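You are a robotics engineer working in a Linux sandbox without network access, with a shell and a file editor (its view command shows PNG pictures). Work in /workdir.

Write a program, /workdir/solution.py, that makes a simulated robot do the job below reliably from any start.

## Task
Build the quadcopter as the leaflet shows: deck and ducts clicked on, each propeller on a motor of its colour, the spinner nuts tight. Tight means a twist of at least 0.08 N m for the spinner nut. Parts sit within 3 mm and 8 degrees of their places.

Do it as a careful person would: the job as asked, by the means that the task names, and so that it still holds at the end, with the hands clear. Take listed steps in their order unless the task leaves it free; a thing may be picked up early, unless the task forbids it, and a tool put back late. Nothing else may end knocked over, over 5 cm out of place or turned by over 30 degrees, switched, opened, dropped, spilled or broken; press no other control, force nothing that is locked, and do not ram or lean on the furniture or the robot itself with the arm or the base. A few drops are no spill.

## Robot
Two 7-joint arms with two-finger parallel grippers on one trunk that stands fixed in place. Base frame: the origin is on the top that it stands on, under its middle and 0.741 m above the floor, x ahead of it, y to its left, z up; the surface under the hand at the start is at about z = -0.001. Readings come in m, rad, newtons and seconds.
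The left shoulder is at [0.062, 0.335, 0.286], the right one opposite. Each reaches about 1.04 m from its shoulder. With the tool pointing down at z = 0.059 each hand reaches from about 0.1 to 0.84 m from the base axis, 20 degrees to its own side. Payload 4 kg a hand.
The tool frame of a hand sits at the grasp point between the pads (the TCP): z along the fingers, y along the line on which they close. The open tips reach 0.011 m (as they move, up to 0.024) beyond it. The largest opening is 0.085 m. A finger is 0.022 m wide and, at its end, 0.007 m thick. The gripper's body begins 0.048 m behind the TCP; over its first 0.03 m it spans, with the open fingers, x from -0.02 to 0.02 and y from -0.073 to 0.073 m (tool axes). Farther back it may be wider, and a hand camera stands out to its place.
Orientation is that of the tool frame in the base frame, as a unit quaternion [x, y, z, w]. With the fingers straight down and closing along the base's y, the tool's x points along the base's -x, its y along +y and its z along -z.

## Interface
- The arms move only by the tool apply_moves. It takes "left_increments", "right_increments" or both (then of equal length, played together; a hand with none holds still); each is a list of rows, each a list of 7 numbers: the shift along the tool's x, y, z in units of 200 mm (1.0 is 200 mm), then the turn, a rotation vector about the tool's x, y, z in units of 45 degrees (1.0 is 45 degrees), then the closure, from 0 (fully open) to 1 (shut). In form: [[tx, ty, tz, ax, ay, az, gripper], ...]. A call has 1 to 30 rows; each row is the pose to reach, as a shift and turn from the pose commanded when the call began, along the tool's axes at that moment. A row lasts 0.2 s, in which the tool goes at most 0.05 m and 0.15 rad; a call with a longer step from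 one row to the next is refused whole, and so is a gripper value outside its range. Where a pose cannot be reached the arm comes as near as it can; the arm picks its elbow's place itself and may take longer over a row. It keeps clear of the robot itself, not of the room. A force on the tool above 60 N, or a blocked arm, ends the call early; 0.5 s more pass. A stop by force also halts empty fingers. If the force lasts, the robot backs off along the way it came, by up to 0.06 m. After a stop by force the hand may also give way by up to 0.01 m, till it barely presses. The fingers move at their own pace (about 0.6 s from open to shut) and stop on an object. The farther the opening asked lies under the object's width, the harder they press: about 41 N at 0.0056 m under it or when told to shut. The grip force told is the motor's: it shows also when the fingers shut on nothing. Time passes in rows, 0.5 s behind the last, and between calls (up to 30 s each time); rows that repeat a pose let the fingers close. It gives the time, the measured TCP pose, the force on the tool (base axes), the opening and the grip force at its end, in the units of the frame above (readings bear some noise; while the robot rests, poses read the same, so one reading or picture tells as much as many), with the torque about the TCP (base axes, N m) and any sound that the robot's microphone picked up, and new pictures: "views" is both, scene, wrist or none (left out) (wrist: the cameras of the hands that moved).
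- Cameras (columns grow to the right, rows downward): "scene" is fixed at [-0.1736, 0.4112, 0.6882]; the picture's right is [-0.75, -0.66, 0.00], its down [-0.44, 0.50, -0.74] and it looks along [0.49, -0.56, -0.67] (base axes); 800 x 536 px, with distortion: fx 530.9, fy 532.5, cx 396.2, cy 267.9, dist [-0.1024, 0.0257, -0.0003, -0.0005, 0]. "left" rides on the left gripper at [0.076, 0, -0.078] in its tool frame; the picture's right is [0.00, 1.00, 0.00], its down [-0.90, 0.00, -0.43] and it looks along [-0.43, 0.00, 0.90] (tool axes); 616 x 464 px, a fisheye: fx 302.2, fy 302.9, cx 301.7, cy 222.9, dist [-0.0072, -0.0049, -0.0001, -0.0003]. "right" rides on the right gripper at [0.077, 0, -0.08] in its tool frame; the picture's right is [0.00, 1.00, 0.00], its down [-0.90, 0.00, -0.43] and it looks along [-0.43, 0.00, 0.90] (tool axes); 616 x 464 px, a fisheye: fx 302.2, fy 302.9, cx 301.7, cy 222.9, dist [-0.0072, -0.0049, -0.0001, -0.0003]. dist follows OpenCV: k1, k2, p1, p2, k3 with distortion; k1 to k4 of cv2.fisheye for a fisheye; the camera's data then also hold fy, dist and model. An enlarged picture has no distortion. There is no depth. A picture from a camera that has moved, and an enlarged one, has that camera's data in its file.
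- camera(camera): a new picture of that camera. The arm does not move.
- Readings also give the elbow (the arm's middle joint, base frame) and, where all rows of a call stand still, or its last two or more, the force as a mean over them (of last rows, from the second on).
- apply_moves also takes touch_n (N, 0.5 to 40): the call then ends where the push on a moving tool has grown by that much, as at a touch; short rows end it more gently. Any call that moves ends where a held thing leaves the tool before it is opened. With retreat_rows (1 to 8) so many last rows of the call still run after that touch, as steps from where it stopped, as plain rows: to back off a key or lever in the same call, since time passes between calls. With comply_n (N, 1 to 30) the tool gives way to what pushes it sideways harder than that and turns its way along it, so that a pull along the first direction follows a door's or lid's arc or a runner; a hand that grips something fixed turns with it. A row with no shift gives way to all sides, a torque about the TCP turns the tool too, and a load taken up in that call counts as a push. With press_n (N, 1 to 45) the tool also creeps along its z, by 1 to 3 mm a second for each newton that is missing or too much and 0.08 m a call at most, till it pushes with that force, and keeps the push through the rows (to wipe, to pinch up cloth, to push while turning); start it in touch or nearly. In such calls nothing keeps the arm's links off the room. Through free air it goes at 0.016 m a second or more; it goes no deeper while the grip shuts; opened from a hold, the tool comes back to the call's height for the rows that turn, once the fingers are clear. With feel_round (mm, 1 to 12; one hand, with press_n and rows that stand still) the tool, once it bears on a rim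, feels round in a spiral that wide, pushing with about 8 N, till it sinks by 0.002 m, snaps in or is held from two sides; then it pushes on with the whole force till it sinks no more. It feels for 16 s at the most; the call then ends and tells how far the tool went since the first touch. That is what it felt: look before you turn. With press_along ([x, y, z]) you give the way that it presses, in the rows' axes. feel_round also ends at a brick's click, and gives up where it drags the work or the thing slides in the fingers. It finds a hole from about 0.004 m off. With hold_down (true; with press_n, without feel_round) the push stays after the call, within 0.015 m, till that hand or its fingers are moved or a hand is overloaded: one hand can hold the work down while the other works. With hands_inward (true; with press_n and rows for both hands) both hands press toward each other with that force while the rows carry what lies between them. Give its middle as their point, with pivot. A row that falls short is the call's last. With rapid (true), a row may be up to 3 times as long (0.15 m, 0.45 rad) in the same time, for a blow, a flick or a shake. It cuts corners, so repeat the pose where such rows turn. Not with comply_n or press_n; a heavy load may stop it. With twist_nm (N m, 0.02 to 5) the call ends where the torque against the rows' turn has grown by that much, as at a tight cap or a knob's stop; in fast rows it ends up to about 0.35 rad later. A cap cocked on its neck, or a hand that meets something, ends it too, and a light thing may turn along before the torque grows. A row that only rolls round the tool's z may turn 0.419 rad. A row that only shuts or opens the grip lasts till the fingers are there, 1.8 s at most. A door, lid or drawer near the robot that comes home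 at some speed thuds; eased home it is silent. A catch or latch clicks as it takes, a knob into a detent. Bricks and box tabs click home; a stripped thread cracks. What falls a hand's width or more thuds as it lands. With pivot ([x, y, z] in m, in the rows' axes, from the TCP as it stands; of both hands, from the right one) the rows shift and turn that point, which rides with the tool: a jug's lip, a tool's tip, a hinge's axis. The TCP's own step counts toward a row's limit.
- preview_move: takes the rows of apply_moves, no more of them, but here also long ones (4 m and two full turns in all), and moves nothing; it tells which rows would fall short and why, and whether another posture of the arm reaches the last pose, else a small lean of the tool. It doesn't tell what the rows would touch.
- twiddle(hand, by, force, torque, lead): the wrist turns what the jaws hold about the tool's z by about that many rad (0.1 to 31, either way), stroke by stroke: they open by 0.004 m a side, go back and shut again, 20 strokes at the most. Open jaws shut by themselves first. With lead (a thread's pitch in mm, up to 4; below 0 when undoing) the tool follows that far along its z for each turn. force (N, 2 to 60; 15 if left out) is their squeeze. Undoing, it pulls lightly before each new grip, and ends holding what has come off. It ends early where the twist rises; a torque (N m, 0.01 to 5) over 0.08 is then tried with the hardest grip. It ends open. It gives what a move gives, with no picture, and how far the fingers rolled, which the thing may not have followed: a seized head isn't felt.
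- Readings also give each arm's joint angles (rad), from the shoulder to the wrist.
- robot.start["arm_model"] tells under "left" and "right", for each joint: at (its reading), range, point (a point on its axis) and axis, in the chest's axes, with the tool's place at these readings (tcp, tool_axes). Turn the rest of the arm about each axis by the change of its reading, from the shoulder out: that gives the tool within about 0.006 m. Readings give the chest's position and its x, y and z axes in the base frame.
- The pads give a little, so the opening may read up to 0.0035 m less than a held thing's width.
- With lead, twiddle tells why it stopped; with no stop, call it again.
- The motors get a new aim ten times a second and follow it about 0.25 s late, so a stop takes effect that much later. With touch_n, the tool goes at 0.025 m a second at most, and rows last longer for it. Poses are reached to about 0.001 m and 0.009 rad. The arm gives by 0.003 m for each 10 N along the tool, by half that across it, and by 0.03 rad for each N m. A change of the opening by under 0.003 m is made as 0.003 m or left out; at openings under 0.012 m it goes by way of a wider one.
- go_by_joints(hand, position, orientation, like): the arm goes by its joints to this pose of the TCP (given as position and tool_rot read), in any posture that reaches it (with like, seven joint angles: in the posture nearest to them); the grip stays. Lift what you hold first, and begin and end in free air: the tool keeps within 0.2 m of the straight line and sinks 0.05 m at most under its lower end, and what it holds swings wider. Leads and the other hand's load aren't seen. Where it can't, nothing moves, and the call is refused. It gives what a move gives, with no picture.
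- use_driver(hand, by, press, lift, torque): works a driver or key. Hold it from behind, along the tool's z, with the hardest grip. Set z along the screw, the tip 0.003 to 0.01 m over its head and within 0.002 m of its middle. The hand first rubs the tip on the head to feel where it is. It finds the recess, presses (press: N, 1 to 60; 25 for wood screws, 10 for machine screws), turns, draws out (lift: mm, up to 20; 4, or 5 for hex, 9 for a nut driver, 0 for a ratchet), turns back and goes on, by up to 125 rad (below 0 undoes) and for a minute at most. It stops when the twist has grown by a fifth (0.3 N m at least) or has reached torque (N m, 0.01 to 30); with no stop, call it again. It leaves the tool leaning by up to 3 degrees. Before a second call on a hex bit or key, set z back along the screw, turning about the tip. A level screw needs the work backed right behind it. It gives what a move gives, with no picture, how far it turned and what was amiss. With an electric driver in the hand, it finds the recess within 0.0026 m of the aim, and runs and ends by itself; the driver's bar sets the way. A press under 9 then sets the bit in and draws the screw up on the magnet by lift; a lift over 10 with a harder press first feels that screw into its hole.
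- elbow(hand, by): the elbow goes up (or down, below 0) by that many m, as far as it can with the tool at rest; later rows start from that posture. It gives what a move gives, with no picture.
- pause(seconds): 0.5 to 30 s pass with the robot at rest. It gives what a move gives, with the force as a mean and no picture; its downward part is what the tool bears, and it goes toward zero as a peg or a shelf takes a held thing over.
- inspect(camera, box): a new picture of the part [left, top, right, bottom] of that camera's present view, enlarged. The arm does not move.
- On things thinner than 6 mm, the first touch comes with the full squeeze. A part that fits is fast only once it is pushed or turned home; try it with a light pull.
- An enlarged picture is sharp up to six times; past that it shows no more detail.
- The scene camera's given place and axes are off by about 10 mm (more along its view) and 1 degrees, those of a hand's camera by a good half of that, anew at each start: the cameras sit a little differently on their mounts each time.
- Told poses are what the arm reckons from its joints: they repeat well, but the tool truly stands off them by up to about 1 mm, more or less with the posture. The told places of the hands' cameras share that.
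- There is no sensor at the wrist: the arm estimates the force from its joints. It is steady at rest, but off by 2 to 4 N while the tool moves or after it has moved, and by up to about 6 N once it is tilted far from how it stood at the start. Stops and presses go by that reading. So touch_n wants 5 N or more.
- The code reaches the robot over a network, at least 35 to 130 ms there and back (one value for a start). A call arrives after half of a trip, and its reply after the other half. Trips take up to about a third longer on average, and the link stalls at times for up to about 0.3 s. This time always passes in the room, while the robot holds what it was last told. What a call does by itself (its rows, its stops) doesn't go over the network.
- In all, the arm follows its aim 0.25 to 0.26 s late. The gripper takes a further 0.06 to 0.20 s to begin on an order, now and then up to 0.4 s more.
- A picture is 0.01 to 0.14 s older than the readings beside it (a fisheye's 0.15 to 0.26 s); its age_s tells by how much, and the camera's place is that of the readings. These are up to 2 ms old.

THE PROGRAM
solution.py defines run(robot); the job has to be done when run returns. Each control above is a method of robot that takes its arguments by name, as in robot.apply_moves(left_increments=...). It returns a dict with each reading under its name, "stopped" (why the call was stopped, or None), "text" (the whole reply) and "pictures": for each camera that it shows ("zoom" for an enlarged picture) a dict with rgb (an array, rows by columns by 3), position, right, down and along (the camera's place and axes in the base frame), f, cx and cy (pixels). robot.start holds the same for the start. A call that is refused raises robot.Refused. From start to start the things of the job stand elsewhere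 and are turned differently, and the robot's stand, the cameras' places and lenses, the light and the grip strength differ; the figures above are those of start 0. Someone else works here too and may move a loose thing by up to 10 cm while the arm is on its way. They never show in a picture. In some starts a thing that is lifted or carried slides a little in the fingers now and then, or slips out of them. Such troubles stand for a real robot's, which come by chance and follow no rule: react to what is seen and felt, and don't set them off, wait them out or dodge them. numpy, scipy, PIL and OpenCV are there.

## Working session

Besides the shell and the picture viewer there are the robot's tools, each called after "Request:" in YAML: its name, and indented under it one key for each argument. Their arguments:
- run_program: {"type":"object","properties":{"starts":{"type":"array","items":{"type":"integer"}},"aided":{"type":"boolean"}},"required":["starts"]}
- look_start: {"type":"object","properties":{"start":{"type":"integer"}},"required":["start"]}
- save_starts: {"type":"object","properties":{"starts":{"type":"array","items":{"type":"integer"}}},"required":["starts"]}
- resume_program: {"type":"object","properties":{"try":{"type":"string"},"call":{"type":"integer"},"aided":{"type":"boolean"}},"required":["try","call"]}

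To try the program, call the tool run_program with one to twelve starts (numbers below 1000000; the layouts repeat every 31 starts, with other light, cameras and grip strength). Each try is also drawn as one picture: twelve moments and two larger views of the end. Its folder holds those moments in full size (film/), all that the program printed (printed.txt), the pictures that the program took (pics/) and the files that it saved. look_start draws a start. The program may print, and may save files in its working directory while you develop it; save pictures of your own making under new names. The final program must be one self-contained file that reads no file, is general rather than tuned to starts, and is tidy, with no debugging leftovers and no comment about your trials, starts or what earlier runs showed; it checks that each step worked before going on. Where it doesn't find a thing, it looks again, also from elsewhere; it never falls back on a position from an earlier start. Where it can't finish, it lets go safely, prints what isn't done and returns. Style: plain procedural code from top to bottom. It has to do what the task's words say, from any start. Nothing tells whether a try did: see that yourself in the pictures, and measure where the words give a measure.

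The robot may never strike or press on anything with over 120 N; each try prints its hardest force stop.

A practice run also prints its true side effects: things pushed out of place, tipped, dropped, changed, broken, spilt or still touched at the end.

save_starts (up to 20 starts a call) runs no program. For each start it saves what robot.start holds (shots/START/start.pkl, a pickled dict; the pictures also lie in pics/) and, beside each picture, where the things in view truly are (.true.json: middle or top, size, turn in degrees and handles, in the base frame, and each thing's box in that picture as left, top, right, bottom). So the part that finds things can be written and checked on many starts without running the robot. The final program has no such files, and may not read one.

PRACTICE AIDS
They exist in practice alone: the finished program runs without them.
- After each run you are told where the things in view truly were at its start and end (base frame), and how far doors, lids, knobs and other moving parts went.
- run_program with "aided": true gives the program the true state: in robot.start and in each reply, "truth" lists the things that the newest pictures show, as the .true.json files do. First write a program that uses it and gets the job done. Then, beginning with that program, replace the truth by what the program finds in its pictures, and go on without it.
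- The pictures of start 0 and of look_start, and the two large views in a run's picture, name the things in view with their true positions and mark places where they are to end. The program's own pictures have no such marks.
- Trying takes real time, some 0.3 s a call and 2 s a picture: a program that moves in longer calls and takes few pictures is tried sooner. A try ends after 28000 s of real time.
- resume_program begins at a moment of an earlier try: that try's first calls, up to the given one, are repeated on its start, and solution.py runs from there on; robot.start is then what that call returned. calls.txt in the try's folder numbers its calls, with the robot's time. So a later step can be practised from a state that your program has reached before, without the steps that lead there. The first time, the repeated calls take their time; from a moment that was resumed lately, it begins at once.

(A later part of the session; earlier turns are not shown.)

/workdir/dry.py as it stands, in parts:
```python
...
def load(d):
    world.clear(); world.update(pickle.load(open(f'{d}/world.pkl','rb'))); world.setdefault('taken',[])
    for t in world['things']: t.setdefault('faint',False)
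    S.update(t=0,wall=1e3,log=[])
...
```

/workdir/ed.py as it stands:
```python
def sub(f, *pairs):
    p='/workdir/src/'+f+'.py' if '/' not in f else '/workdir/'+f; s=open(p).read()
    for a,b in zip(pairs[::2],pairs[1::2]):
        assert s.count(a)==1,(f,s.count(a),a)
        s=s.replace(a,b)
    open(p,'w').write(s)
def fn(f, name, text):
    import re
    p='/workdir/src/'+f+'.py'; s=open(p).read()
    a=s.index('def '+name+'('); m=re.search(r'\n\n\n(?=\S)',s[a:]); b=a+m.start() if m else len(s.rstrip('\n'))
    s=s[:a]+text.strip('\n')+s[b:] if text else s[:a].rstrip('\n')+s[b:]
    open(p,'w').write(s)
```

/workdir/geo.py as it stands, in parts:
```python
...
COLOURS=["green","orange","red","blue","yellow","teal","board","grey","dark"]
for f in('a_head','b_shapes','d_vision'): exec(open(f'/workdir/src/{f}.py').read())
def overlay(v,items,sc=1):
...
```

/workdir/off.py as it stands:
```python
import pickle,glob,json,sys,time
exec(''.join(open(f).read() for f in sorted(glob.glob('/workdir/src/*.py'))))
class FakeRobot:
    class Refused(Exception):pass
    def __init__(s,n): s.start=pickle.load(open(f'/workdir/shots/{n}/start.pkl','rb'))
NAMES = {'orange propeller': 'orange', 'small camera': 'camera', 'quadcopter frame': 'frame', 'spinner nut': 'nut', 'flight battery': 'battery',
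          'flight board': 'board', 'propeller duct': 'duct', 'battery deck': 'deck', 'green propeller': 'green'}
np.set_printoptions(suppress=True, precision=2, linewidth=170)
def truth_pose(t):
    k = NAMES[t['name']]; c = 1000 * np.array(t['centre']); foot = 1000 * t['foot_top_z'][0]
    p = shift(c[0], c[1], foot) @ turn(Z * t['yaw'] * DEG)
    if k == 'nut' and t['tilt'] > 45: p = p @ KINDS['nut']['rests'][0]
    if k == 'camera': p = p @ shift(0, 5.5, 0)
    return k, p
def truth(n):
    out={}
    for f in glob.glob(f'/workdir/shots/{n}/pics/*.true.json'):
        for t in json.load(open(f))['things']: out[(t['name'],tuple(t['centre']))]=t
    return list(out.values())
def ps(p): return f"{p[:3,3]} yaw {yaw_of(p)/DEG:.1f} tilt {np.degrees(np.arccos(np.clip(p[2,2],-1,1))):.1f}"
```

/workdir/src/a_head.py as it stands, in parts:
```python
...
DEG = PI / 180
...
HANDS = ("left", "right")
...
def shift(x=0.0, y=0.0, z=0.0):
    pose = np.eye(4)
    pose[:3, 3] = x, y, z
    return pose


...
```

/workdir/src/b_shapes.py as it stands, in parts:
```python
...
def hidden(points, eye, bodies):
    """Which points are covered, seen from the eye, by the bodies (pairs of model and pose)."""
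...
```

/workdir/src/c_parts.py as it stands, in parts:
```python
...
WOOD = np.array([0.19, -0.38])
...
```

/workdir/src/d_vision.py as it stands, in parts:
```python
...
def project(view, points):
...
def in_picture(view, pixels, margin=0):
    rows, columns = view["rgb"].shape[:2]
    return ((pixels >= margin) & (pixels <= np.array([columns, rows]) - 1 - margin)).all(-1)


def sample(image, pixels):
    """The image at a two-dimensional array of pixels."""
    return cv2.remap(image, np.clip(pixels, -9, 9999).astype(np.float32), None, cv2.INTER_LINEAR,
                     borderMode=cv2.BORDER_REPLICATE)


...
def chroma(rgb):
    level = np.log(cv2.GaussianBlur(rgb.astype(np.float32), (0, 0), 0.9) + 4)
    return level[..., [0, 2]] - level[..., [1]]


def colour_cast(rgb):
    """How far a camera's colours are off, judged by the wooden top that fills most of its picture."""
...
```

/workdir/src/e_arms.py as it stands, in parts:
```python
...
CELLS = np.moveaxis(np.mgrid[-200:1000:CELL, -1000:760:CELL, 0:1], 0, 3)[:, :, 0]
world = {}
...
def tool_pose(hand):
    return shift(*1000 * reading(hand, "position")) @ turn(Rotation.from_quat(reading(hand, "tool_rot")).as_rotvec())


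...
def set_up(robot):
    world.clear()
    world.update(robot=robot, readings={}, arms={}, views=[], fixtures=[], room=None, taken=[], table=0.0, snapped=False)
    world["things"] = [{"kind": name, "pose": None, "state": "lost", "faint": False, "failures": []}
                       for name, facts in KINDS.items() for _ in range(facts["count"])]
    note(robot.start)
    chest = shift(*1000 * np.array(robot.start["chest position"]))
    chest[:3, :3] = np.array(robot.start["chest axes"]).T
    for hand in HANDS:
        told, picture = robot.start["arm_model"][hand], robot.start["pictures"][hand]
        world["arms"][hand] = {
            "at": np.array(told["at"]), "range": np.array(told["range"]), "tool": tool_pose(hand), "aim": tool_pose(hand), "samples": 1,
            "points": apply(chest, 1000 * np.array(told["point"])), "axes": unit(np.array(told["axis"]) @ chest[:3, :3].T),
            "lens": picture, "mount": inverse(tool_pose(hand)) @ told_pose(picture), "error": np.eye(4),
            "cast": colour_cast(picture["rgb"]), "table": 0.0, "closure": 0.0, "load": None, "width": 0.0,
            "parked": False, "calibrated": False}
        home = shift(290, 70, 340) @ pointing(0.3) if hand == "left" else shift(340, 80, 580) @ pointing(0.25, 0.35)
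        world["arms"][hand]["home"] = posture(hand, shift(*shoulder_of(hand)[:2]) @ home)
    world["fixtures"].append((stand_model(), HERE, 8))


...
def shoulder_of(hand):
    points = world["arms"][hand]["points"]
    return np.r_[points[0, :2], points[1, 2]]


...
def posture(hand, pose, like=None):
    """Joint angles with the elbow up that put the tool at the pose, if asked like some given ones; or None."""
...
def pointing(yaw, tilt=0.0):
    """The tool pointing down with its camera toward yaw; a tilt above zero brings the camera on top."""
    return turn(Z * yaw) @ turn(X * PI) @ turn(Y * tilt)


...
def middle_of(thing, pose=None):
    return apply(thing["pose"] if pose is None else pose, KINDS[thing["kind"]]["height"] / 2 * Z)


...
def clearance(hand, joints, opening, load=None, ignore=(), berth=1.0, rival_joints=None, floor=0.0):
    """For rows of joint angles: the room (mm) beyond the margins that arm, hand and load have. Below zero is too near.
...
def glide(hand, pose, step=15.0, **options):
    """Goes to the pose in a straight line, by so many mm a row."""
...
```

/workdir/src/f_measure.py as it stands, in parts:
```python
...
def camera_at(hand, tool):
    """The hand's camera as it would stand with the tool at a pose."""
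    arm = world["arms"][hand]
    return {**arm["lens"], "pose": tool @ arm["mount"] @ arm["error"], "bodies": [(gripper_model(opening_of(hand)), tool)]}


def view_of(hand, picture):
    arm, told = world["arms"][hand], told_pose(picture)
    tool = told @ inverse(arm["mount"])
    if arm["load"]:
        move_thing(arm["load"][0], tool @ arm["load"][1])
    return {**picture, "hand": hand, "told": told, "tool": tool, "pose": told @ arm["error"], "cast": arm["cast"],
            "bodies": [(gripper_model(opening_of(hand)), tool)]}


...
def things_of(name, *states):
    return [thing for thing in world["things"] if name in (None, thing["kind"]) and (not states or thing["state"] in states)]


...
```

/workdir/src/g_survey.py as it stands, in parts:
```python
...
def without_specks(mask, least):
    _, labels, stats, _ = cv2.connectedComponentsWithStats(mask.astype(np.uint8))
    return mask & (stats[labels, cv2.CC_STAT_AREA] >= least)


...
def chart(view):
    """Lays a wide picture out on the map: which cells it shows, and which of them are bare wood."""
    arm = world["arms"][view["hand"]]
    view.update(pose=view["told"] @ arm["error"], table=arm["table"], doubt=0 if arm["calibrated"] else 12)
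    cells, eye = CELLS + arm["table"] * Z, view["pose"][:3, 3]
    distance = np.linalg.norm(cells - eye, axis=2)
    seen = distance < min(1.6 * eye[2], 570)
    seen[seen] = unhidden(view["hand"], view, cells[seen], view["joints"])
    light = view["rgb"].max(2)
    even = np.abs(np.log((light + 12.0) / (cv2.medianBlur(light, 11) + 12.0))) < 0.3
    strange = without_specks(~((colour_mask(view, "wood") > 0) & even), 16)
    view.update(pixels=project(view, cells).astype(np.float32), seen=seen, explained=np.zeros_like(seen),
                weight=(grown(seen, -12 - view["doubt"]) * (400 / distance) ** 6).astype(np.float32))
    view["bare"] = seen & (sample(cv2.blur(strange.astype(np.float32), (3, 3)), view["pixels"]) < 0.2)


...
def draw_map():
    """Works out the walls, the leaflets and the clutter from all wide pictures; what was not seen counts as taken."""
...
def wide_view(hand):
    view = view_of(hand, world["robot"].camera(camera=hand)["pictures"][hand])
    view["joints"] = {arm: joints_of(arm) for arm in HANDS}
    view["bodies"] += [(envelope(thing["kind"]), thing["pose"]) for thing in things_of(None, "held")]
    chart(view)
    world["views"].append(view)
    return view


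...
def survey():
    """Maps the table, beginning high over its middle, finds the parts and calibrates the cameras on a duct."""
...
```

```bash
cd /workdir && cat > tmp/a7.py <<'E'
__name__='x'; exec(open('/workdir/dry.py').read())
load('runs/020_start12'); hand='left'
for thing in things_of('duct'):
    middle=middle_of(thing); bearing = np.arctan2(*(middle - shoulder_of(hand))[1::-1]); out=[]
    for yaw, tilt, aside, height in ((0, 0, 30, 190), (115, 0, 0, 75), (0, 0, 0, 75), (-115, 0, 0, 75), (-90, -18, 0, 85), (-90, 25, 0, 85),(0, 25, 0, 85), (0, -18, 0, 85)):
        j=posture(hand,shift(*middle) @ pointing(bearing + yaw * DEG, tilt * DEG) @ shift(-aside, 0, -height))
        out.append(None if j is None else round(clearance(hand,j,85,berth=10)[0]))
    print(middle,out)
E
python3 tmp/a7.py
```

```text
[404.55 -60.18   4.11] [47, -16, 1, 15, -22, -17, -24, -9]
[281.08  31.46   4.14] [47, -1, -6, -22, -22, 13, None, -22]
[  54.39 -181.3     4.04] [-15, 5, -28, 9, -9, 9, 7, -84]
[180.48  97.76   3.94] [47, 15, 15, 41, -16, -11, None, -9]
```

View /workdir/runs/020_start12/map.png

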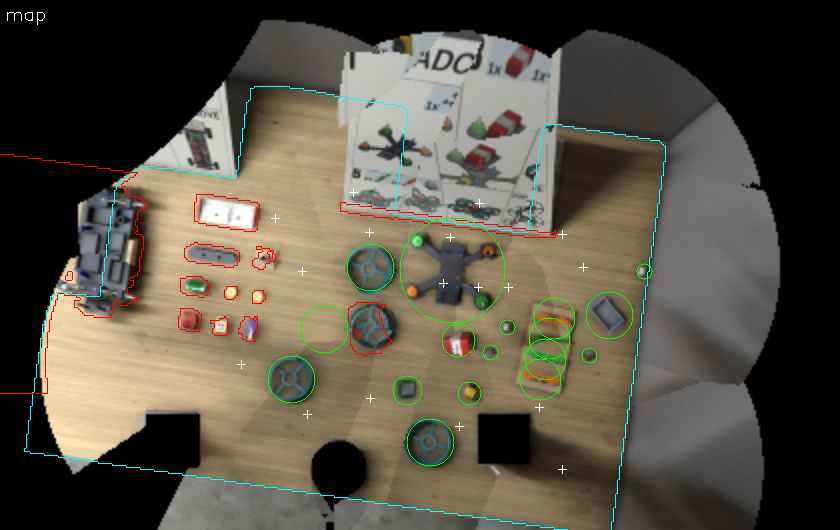

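```bash
cd /workdir && python3 - <<'E'
exec(open('/workdir/ed.py').read())
fn('d_vision','colour_cast','')
sub('e_arms','''"cast": colour_cast(picture["rgb"]), "table": 0.0,''','''"cast": np.zeros(2), "wood": 0, "table": 0.0,''')
sub('f_measure','''def view_of(hand, picture):''','''def balance(hand, picture):
    """Learns how far a camera's colours are off, from the picture that shows most of the wooden top before the robot."""
    arm, camera = world["arms"][hand], camera_at(hand, tool_pose(hand))
    cells = CELLS[(np.abs(CELLS - [275, 0, 0]) < [175, 260, 1]).all(2)]
    cells = cells[in_picture(camera, project(camera, cells), 20) & ~hidden(cells, camera["pose"][:3, 3], camera["bodies"])]
    if len(cells) > arm["wood"]:
        arm.update(wood=len(cells), cast=np.median(sample(chroma(picture["rgb"]), project(camera, cells)[None])[0], 0) - WOOD)


def view_of(hand, picture):''')
sub('g_survey','''    view = view_of(hand, world["robot"].camera(camera=hand)["pictures"][hand])
''','''    picture = world["robot"].camera(camera=hand)["pictures"][hand]
    balance(hand, picture)
    view = view_of(hand, picture)
''','''    for hand in HANDS:
        glide(hand, shift(0, 0, max(0, 320''','''    for hand in HANDS:
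        balance(hand, world["robot"].start["pictures"][hand])
        glide(hand, shift(0, 0, max(0, 320''','explained=np.zeros_like(seen),','explained=view.get("explained", False) & seen,')
E
cat > tmp/a8.py <<'E'
exec(open('/workdir/off.py').read())
for d in sorted(glob.glob('runs/020*'))+sorted(glob.glob('runs/01[79]*')):
    D=pickle.load(open(f'{d}/survey.pkl','rb')); world.clear(); world.update(pickle.load(open(f'{d}/world.pkl','rb')))
    world['views']=D['views']
    if 'start13' in d:
        world['views']=D['views'][:8]; world['things']=[]
        for v in world['views']: v['cast']=np.array([.06,-.15]); v.pop('explained')
    for v in world['views']: chart(v)
    draw_map(); R=world['room']; depth, side = np.moveaxis(CELLS @ R['axes'][:, :2], 2, 0)
    h=0
    for v in world['views']:
        b=v['bare']; nb=without_specks(v['seen']&~b,2000)
        rim=b&np.roll(nb,-1,0)&np.roll(nb,-5,0)&np.roll(b,3,0)
        h=h+np.histogram(depth[rim],100,(400,800))[0]
    h=ndimage.gaussian_filter1d(h*1.,1); k=[i for i in range(1,99) if h[i]>h[i-1] and h[i]>=h[i+1] and h[i]>15]
    print(d[-7:],'front %d back %d'%(R['front'],R['back']),[(402+4*i,int(h[i])) for i in k])
E
python3 tmp/a8.py
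```

```text
start10 front -81 back 714 [(518, 274)]
start11 front -64 back 732 [(530, 187), (730, 71)]
start12 front -57 back 742 [(514, 193), (542, 18), (738, 53)]
start13 front -56 back 736 [(538, 114), (734, 15)]
start15 front -70 back 715 [(526, 254)]
start16 front -81 back 715 [(514, 159), (714, 56)]
start17 front -64 back 732 [(534, 234), (730, 61)]
start18 front -58 back 736 [(538, 189), (738, 15)]
_start4 front -91 back 705 [(486, 160), (506, 48), (702, 91)]
_start6 front -77 back 721 [(522, 200), (718, 49)]
_start8 front -82 back 711 [(490, 66), (510, 67)]
_start9 front -71 back 725 [(526, 215), (726, 33)]
_start0 front -70 back 725 [(526, 284), (726, 23)]
_start1 front -88 back 709 [(490, 154), (710, 28)]
_start2 front -49 back 745 [(550, 169), (746, 31)]
_start3 front -50 back 740 [(542, 226)]
_start5 front -72 back 722 [(522, 240), (722, 28)]
_start7 front -65 back 734 [(514, 113), (530, 18), (734, 137)]
start19 front -89 back 706 [(510, 194), (706, 36)]
```

```bash
cd /workdir && wc -l src/* && cat build.py ed.py && ls runs | tail -40
```

```text
   76 src/a_head.py
  131 src/b_shapes.py
  195 src/c_parts.py
  165 src/d_vision.py
  374 src/e_arms.py
  205 src/f_measure.py
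  310 src/g_survey.py
  182 src/h_plan.py
  169 src/i_work.py
  155 src/j_main.py
 1962 total
import sys,glob
s=''.join(open(f).read() for f in sorted(glob.glob('/workdir/src/*.py')))
for d in sys.argv[1:]: s+='\n\n'+open(f'/workdir/dev/{d}.py').read()
open('/workdir/solution.py','w').write(s)
compile(s,'solution.py','exec');print(len(s.splitlines()),'lines')
def sub(f, *pairs):
    p='/workdir/src/'+f+'.py' if '/' not in f else '/workdir/'+f; s=open(p).read()
    for a,b in zip(pairs[::2],pairs[1::2]):
        assert s.count(a)==1,(f,s.count(a),a)
        s=s.replace(a,b)
    open(p,'w').write(s)
def fn(f, name, text):
    import re
    p='/workdir/src/'+f+'.py'; s=open(p).read()
    a=s.index('def '+name+'('); m=re.search(r'\n\n\n(?=\S)',s[a:]); b=a+m.start() if m else len(s.rstrip('\n'))
    s=s[:a]+text.strip('\n')+s[b:] if text else s[:a].rstrip('\n')+s[b:]
    open(p,'w').write(s)
002_start1
003_start1
004_start2
005_start2
006_start2
008_start2
009_start2
010_start2
011_start33
012_start33
013_start33
014_start33
015_start3
015_start5
015_start7
016_start3
016_start5
016_start7
017_start0
017_start1
017_start2
017_start3
017_start5
017_start7
018_start19
018_start2
019_start19
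020_start10
020_start11
020_start12
020_start13
020_start15
020_start16
020_start17
020_start18
020_start4
020_start6
020_start8
020_start9
```

```bash
cd /workdir && cat src/a_head.py src/b_shapes.py src/c_parts.py
```

```text
"""Builds the quadcopter of the leaflet with two arms.

Every part has a small solid model. A part is found by its colour, measured by fitting the model's
edges to enlarged pictures, measured again in the hand, set on the frame and checked there.
Lengths are in mm and angles in rad; a pose is a 4 x 4 matrix.
"""
import itertools

import cv2
import numpy as np
from scipy import ndimage
from scipy.optimize import least_squares
from scipy.spatial.transform import Rotation

PI = np.pi
DEG = PI / 180
X, Y, Z = np.eye(3)
HANDS = ("left", "right")


# ---------------------------------------------------------------- poses

def unit(v):
    return v / (np.linalg.norm(v, axis=-1, keepdims=True) + 1e-12)


def shift(x=0.0, y=0.0, z=0.0):
    pose = np.eye(4)
    pose[:3, 3] = x, y, z
    return pose


def turn(rotvec):
    pose = np.eye(4)
    pose[:3, :3] = cv2.Rodrigues(np.asarray(rotvec, float))[0]
    return pose


def inverse(pose):
    back = np.eye(4)
    back[:3, :3] = pose[:3, :3].T
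    back[:3, 3] = -pose[:3, :3].T @ pose[:3, 3]
    return back


def apply(pose, points):
    return np.asarray(points, float) @ pose[:3, :3].T + pose[:3, 3]


def rotvec_of(pose):
    return Rotation.from_matrix(pose[:3, :3]).as_rotvec()


def yaw_of(pose):
    return np.arctan2(pose[1, 0], pose[0, 0])


def wrap(angle, period=2 * PI):
    return (angle + period / 2) % period - period / 2


def angle_between(a, b):
    return np.arccos(np.clip(unit(a) @ unit(b), -1, 1))


def gap(a, b):
    """The distance and the angle between two poses."""
    return np.linalg.norm(a[:3, 3] - b[:3, 3]), np.linalg.norm(rotvec_of(inverse(a) @ b))


def nudged(pose, motion):
    """The pose shifted by motion[:3] and turned about its origin by motion[3:], in base axes."""
    moved = turn(motion[3:]) @ pose
    moved[:3, 3] = pose[:3, 3] + motion[:3]
    return moved


# ---------------------------------------------------------------- solid models

def new_model():
    return {"solids": [], "edges": [], "limbs": [], "patches": [], "mirror": False}


def outline(sx, sy, corner, pitch):
    """Points round a rectangle with rounded corners, and their outward normals."""
    points, normals = [], []
    core = np.array([sx / 2 - corner, sy / 2 - corner, 0])
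    arc = max(3, round(corner * PI / 2 / pitch)) if corner > 1.3 else 0
    for k in range(4):
        normal = np.round([np.cos(k * PI / 2), np.sin(k * PI / 2), 0])
        along = np.cross(Z, normal)
        count = int(2 * abs(core @ along) / pitch + 0.3)
        for t in (np.arange(count) + 0.5) / max(count, 1) * 2 - 1:
            points.append(core * (normal + t * along) + corner * normal)
            normals.append(normal)
        for a in (k + (np.arange(arc) + 0.5) / max(arc, 1)) * PI / 2:
            normals.append(np.array([np.cos(a), np.sin(a), 0]))
            points.append(core * (normal + along) + corner * normals[-1])
    return np.array(points), np.array(normals)


def add_edge(model, at, point, side_a, side_b, fillet=0.0):
    """One sample of the edge between two faces with the normals side_a and side_b."""
    core = apply(at, point - fillet * (side_a + side_b))
    model["edges"].append(np.r_[core, at[:3, :3] @ side_a, at[:3, :3] @ side_b, fillet])


def add_loop(model, at, sx, sy, corner, z, up=1, out=1, fillet=0.0, pitch=2.5):
    for point, normal in zip(*outline(sx, sy, corner, pitch)):
        add_edge(model, at, point + z * Z, up * Z, out * normal, fillet)


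def add_limb(model, at, centre, radius, slope=0.0):
    """A ring of a smooth surface: it adds to the outline wherever the view grazes it."""
    for side in (-1, 1):
        model["limbs"].append(np.r_[apply(at, centre), at[:3, 2], radius, slope, side])


def add_solid(model, at, sx, sy, corner, z0, z1, wall=1e3):
    model["solids"].append((inverse(at), sx / 2 - corner, sy / 2 - corner, corner, z0, z1, wall))


def add_patch(model, at, point, normal, colour):
    model["patches"].append(np.r_[apply(at, point), at[:3, :3] @ normal, COLOURS.index(colour)])


def add_prism(model, at, sx, sy, corner, z0, z1, colour=None, wall=1e3, fillet=0.0, pitch=2.5):
    """An upright prism with rounded corners; with a wall it is hollow."""
    add_solid(model, at, sx, sy, corner, z0 + 0.6 * fillet, z1 - 0.6 * fillet, wall)
    for z, up in ((z0, -1), (z1, 1)):
        add_loop(model, at, sx, sy, corner, z, up, 1, fillet, pitch)
        if wall < sx:
            add_loop(model, at, sx - 2 * wall, sy - 2 * wall, max(corner - wall, 0), z, up, -1, 0, pitch)
    count = int((z1 - z0 - 2 * fillet) / min(pitch, 2.5) + 0.3)
    levels = z0 + fillet + (np.arange(count) + 0.5) / max(count, 1) * (z1 - z0 - 2 * fillet)
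    for i, j in itertools.product((-1, 1), repeat=2) if sx > 2 * corner else [(0, 0)]:
        for z in levels:
            add_limb(model, at, [i * (sx / 2 - corner), j * (sy / 2 - corner), z], corner)
    if colour:
        for point, normal in zip(*outline(sx, sy, corner, 2 * pitch)):
            add_patch(model, at, point + (z0 + z1) / 2 * Z, normal, colour)
            add_patch(model, at, point + z1 * Z - min(wall / 2, 1.5, sx / 8) * normal, Z, colour)
            if wall < sx:
                add_patch(model, at, point + (z0 + z1) / 2 * Z - wall * normal, -normal, colour)


def add_round(model, at, diameter, z0, z1, colour=None, **more):
    add_prism(model, at, diameter, diameter, diameter / 2, z0, z1, colour, **more)


def finished(model):
    for key, width in (("edges", 10), ("limbs", 9), ("patches", 7)):
        model[key] = np.array(model[key]).reshape(-1, width)
    return model


def hidden(points, eye, bodies):
    """Which points are covered, seen from the eye, by the bodies (pairs of model and pose)."""
    covered = np.zeros(len(points), bool)
    steps = np.linspace(0, 1, 9)
    for model, pose in bodies:
        local = apply(inverse(pose), np.vstack([points, eye]))
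        for at, hx, hy, corner, z0, z1, wall in model["solids"]:
            p = apply(at, local)
            p, ray = p[:-1], p[-1] - p[:-1]
            ends = (np.array([[z0], [z1]]) - p[:, 2]) / (ray[:, 2] + 1e-9)
            t0, t1 = np.clip(ends.min(0), 0, 1), np.clip(ends.max(0), 0, 1)
            t = t0[:, None] + (t1 - t0)[:, None] * steps
            dx = np.abs(p[:, :1] + t * ray[:, :1]) - hx
            dy = np.abs(p[:, 1:2] + t * ray[:, 1:2]) - hy
            depth = corner - np.hypot(np.maximum(dx, 0), np.maximum(dy, 0)) - np.minimum(np.maximum(dx, dy), 0)
            covered |= (t1 > t0) & (depth.max(1) > 0) & (depth.min(1) < wall)
    return covered


def all_contours(model, eye):
    """Every contour sample in the model's axes: place, normal across the view, way out, and if it faces the eye."""
    edges, limbs = model["edges"], model["limbs"]
    core, a, b, fillet = edges[:, :3], edges[:, 3:6], edges[:, 6:9], edges[:, 9:]
    ray = unit(eye - core)
    facing_a, facing_b = (a * ray).sum(1), (b * ray).sum(1)
    normal = unit(np.cross(np.cross(a, b), ray))
    normal *= np.where((normal * (a + b)).sum(1) < 0, -1, 1)[:, None]
    crease = (facing_a > 0) & (facing_b > 0)
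    out = np.where(crease[:, None], unit(a + b), normal)
    facing = (np.maximum(facing_a, facing_b) > 0) & ~(crease & (np.minimum(facing_a, facing_b) < 0.1))
    centre, axis, radius, slope, side = limbs[:, :3], limbs[:, 3:6], limbs[:, 6:7], limbs[:, 7:8], limbs[:, 8:]
    height = ((eye - centre) * axis).sum(1, keepdims=True)
    across = eye - centre - height * axis
    cos = (radius - slope * height) / (np.linalg.norm(across, axis=1, keepdims=True) + 1e-9)
    sin = side * np.sqrt(np.clip(1 - cos ** 2, 0, 1))
    radial = cos * unit(across) + sin * np.cross(axis, unit(across))
    limb_normal = unit(radial + slope * axis)
    return (np.vstack([core + fillet * out, centre + radius * radial]), np.vstack([normal, limb_normal]),
            np.vstack([out, limb_normal]), np.r_[facing, np.abs(cos[:, 0]) < 0.9])


def contours(model, pose, view, others=()):
    """The contour samples that a view can see, and their normals, in the base frame."""
    eye = view["pose"][:3, 3]
    points, normals, out, facing = all_contours(model, apply(inverse(pose), eye))
    probes = apply(pose, (points + 0.25 * out)[facing])
    points, normals = apply(pose, points[facing]), normals[facing] @ pose[:3, :3].T
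    seen = in_picture(view, project(view, points), 6)
    seen &= ~hidden(probes + 0.5 * unit(eye - probes), eye, [(model, pose), *others, *view["bodies"]])
    return points[seen], normals[seen]


# ---------------------------------------------------------------- the kit

HUES = {"red": (-15, 30, 0.55), "orange": (38, 70, 0.9), "yellow": (72, 98, 0.85), "green": (108, 140, 0.6),
        "board": (128, 168, 0.28), "teal": (166, 205, 0.3), "blue": (208, 265, 0.3)}
COLOURS = [*HUES, "grey", "wood"]
WOOD = np.array([0.19, -0.38])
HERE = np.eye(4)
MOTORS = [(68, 50, "orange"), (-68, 50, "green"), (-68, -50, "orange"), (68, -50, "green")]


def frame_model():
    model = new_model()
    add_prism(model, shift(0, -4), 44, 124, 3, 9, 12, "grey", fillet=1.0, pitch=5)
    for x, y, colour in MOTORS:
        at, i, j = shift(x, y), np.sign(x), np.sign(y)
        add_round(model, at, 34, 9, 12, fillet=1.0, pitch=5)
        add_prism(model, at @ turn(Z * np.arctan2(32 * j, 50 * i)) @ shift(-35), 50, 14.8, 0, 9, 12, fillet=1.0, pitch=5)
        add_round(model, at, 21.9, 12, 24.8, colour)
        add_solid(model, at, 18.4, 18.4, 9.2, 24.8, 27.1)
        add_loop(model, at, 18.5, 18.5, 9.25, 27.1)
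        for point in outline(12, 12, 6, 3)[0]:
            add_patch(model, at, point + 27.1 * Z, Z, colour)
        add_solid(model, at, 4.6, 4.6, 2.3, 27.1, 42.3)
        add_loop(model, at, 4.8, 4.8, 2.4, 43.0, fillet=1.4)
        for z in (37, 38, 39, 40, 41):
            add_limb(model, at, z * Z, 2.45)
        add_round(model, shift(15 * i, 4 + 34 * j), 6.3, 12, 37.9, "blue")
        add_round(model, shift(15 * i, 4 + 34 * j), 3.8, 37.9, 42.7)
        add_round(model, shift(15.25 * i, 4 + 15.25 * j), 6.2, 12, 15.6, "red")
        add_round(model, shift(15.25 * i, 4 + 15.25 * j), 2.8, 15.6, 22.7)
    add_tray(model, shift(0, -52), 20, 17, 12, 12, 19.7)
    return finished(model)


def add_tray(model, at, sx, sy, base, floor, top):
    """Four walls with a lead-in round a pocket of sx by sy."""
    add_solid(model, at, sx + 6.2, sy + 6.2, 0, base - 1, floor)
    add_solid(model, at, sx + 6.2, sy + 6.2, 0, floor, top - 1.25, 3.1)
    add_solid(model, at, sx + 6.2, sy + 6.2, 0, floor, top, 1.5)
    add_loop(model, at, sx + 6.2, sy + 6.2, 0, top)
    add_loop(model, at, sx + 6.2, sy + 6.2, 0, base + 0.3, -1)
    add_loop(model, at, sx, sy, 0, top - 1.25, 1, -1)
    add_loop(model, at, sx, sy, 0, floor + 0.3, -1, -1)


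def camera_model():
    model = new_model()
    add_prism(model, HERE, 18.9, 16, 1, 0, 28, "yellow", fillet=1.0, pitch=1.5)
    add_round(model, shift(0, 0, 19) @ turn(X * PI / 2), 13.3, 8, 19, "grey", pitch=2)
    return finished(model)


def board_model():
    model = new_model()
    add_prism(model, HERE, 38, 38, 3.2, 0, 1.9, "board", pitch=2)
    add_solid(model, HERE, 21.5, 22, 0, 1.9, 6.7)
    add_loop(model, HERE, 21.8, 22, 0, 2.2, -1)
    for i, j in itertools.product((-1, 1), repeat=2):
        add_loop(model, shift(15.25 * i, 15.25 * j), 3.8, 3.8, 1.9, 1.9, 1, -1)
        for z in (4, 6, 8, 10, 12):
            add_limb(model, HERE, [10.3 * i, 10.6 * j, z], 0.45)
    for x in (-10, -6, -2, 2, 6, 10):
        add_solid(model, shift(x), 1.4, 22, 0, 6.7, 14.1)
        add_loop(model, shift(x), 1.4, 22, 0, 14.1, pitch=4.5)
        add_patch(model, shift(x), 14.1 * Z, Z, "grey")
    return finished(model)


def deck_model():
    model = new_model()
    add_prism(model, HERE, 42.1, 80.1, 3.3, 0, 2.5, "grey")
    add_tray(model, HERE, 31, 53, 2.5, 4.2, 13.75)
    for i, j in itertools.product((-1, 1), repeat=2):
        add_loop(model, shift(15 * i, 34 * j), 4.6, 4.6, 2.3, 2.5, 1, -1)
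    for point in outline(34, 56, 0, 6)[0]:
        add_patch(model, HERE, point + 13.75 * Z, Z, "grey")
    return finished(model)


def battery_model():
    model = new_model()
    add_prism(model, HERE, 30.1, 52, 1.75, 0, 28, fillet=1.75)
    for j in (-1, 1):
        for x in range(-12, 13, 3):
            add_edge(model, HERE, np.array([x, 11.7 * j, 28.1]), Z, j * Y)
        for a, y in itertools.product((-9, 0, 9), (15, 22)):
            add_patch(model, HERE, [a, j * y, 28], Z, "red")
            add_patch(model, HERE, [a, j * 26, y - 4], j * Y, "red")
            for i in (-1, 1):
                add_patch(model, HERE, [15 * i, j * y, 14 + a], i * X, "red")
        for a in (-9, 0, 9):
            add_patch(model, HERE, [a, 9 * j, 28], Z, "grey")
            add_patch(model, HERE, [15 * j, a, 20], j * X, "grey")
    return finished(model)


def duct_model():
    model = new_model()
    add_solid(model, HERE, 84, 84, 42, 0, 12, 1.9)
    add_solid(model, HERE, 85, 85, 42.5, 12, 22, 1.2)
    add_solid(model, HERE, 87, 87, 43.5, 22, 26.5, 1.2)
    add_loop(model, HERE, 88, 88, 44, 26.9, pitch=3.5)
    add_loop(model, HERE, 80, 80, 40, 0, -1, -1, pitch=3.5)
    add_loop(model, HERE, 84, 84, 42, 0, -1, pitch=3.5)
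    add_round(model, HERE, 30, 0, 6.6, "teal", wall=3.65, pitch=2)
    for point, normal in zip(*outline(86, 86, 43, 10)):
        add_patch(model, HERE, point + 26.9 * Z, Z, "teal")
        add_patch(model, HERE, point + 14 * Z - 2 * normal, -normal, "teal")
    for k in range(4):
        add_prism(model, turn(Z * k * PI / 2) @ shift(27.5), 26, 6, 0, 0.2, 3.4, "teal", pitch=3)
    return finished(model)


def propeller_model(colour, twist):
    model = new_model()
    add_round(model, HERE, 13.95, 0, 8.3, colour, pitch=1.2)
    add_loop(model, HERE, 5.1, 5.1, 2.55, 8.3, 1, -1, pitch=1)
    for k in range(2):
        at = turn(Z * k * PI) @ shift(21.3, 0, 4.1) @ turn(X * twist)
        add_solid(model, at, 33, 10, 5, -0.5, 0)
        for a in np.arange(-130, 131, 10) * DEG:
            add_edge(model, at, np.array([17 * np.cos(a), 6.75 * np.sin(a), 0]), Z,
                     unit(np.array([6.75 * np.cos(a), 17 * np.sin(a), 0])))
        for x, y in itertools.product((-9, -3, 3, 9, 13), (-2.5, 2.5)):
            add_patch(model, at, [x, y, 0.3], Z, colour)
    return finished(model)


def nut_model():
    model = new_model()
    add_round(model, HERE, 16.35, 0, 12, pitch=1.2)
    add_loop(model, HERE, 5.2, 5.2, 2.6, 0, -1, -1)
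    for a in np.arange(6, 84, 7) * DEG:
        add_limb(model, HERE, (12 + 9.45 * np.sin(a)) * Z, 7.55 * np.cos(a), 0.8 * np.tan(a))
    for diameter, top in ((14, 14.5), (11.5, 17.5), (7, 20)):
        add_solid(model, HERE, diameter, diameter, diameter / 2, 12, top)
    for normal in outline(8, 8, 4, 2)[1]:
        for radius, z, slope in ((8.2, 3, 0), (8.2, 9, 0), (7.2, 15, 0.3), (5.2, 19, 0.9), (2.6, 20.9, 2.2)):
            add_patch(model, HERE, radius * normal + z * Z, unit(normal + slope * Z), "grey")
    return finished({**model, "mirror": True})


def grip(axis, width, centre, span, floor, ledge=False):
    """Two opposite faces to hold: their middle, half extent (across, up), and the lowest place for the finger tips.

    The floor always counts where the part has a ledge there, and otherwise only when it is set into its seat.
    """
    return {"axis": axis, "width": width, "centre": np.array(centre, float), "span": span, "floor": floor, "ledge": ledge}


def kind(title, model, count, symmetry, radius, height, colour, area, grips, rests=(HERE,), lead=0.0, slant=0, press=None):
    """Radius and height bound the part; area bounds its outline on the map; lead is how far it sinks into its
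    seat; slant is how far the hand may lean (degrees) while seating it; rests are the ways it can lie, the usual one first."""
    return {"title": title, "model": model, "count": count, "symmetry": symmetry, "radius": radius, "height": height,
            "colour": colour, "area": area, "grips": grips, "rests": rests, "lead": lead, "slant": slant,
            "press": press}


def lying(rotvec, height, middle):
    return shift(0, 0, height) @ turn(rotvec) @ shift(0, 0, -middle)


KINDS = {
    "duct": kind("duct", duct_model(), 4, 4, 44, 27, "teal", (4500, 12500),
                 [grip(way, 4, 40.5 * way + 16 * Z, (3, 8), 6) for way in outline(8, 8, 4, 2)[1][1::3]], lead=15, press=(36, 3.4)),
    "frame": kind("frame", frame_model(), 1, 1, 102, 44, "grey", (8000, 50000), [grip(X, 44, (0, 0, 10), (8, 2), 4)]),
    "camera": kind("camera", camera_model(), 1, 1, 20, 28, "yellow", (400, 2100),
                   [grip(X, 19, (0, 0, 19), (7, 7), 11), grip(Y, 27.5, (0, -5.7, 19), (4, 4), 11)],
                   [HERE, lying(Y * PI / 2, 9.5, 14), lying(-Y * PI / 2, 9.5, 14), lying(-X * PI / 2, 8, 14), lying(Y * PI, 14, 14)],
                   lead=8, slant=30),
    "board": kind("flight board", board_model(), 1, 2, 26, 14, "grey", (1150, 2900),
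                  [grip(X, 21.6, (0, 0, 9), (10, 4), 5, True), grip(Y, 22, (0, 0, 9), (10, 4), 5, True)], lead=7, slant=20),
    "deck": kind("deck", deck_model(), 1, 2, 45, 14, "grey", (2900, 6000),
                 [grip(X, 37.2, (0, 0, 9), (10, 4), 3.8, True), grip(Y, 59.2, (0, 0, 9), (10, 4), 3.8, True)],
                 lead=5, press=(13, 4.4)),
    "battery": kind("battery", battery_model(), 1, 2, 30, 28, "red", (900, 4800),
                    [grip(X, 30, (0, 0, 19), (9, 7), 14.5), grip(Y, 52, (0, 0, 19), (9, 7), 14.5)],
                    [HERE, lying(Y * PI / 2, 15, 14), lying(X * PI / 2, 26, 14)], lead=9.5, slant=20),
    "orange": kind("orange propeller", propeller_model("orange", 16.7 * DEG), 2, 2, 38, 8.3, "orange", (650, 1900),
                   [grip(Y, 14, (0, 0, 4.5), (2, 3), 1.3)], [shift(0, 0, 16.1), HERE], lead=16.5, slant=40),
    "green": kind("green propeller", propeller_model("green", -16.7 * DEG), 2, 2, 38, 8.3, "green", (650, 1900),
                  [grip(Y, 14, (0, 0, 4.5), (2, 3), 1.3)], [shift(0, 0, 16.1), HERE], lead=16.5, slant=40),
    "nut": kind("spinner nut", nut_model(), 4, 12, 12, 21.4, "grey", (150, 1000),
                [grip(axis, 16.3, (0, 0, 6), (1.5, 5.5), 3) for axis in outline(8, 8, 4, 2)[1][:6] @ turn(Z * PI / 12)[:3, :3]],
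                [lying(Y * PI / 2, 8.15, 10.7), HERE], lead=5),
}
THREAD = 3.6
STEPS = [[("camera", shift(0, -51.3, 12.3)), ("board", shift(0, 4, 16.2))],
         [("deck", shift(0, 4, 38.1))],
         [("battery", shift(0, 4, 43.1))],
         [("duct", shift(x, y, 12)) for x, y, _ in MOTORS],
         [(colour, shift(x, y, 27.6) @ turn(Z * PI / 2)) for x, y, colour in MOTORS],
         [("nut", shift(x, y, 36)) for x, y, _ in MOTORS]]
```

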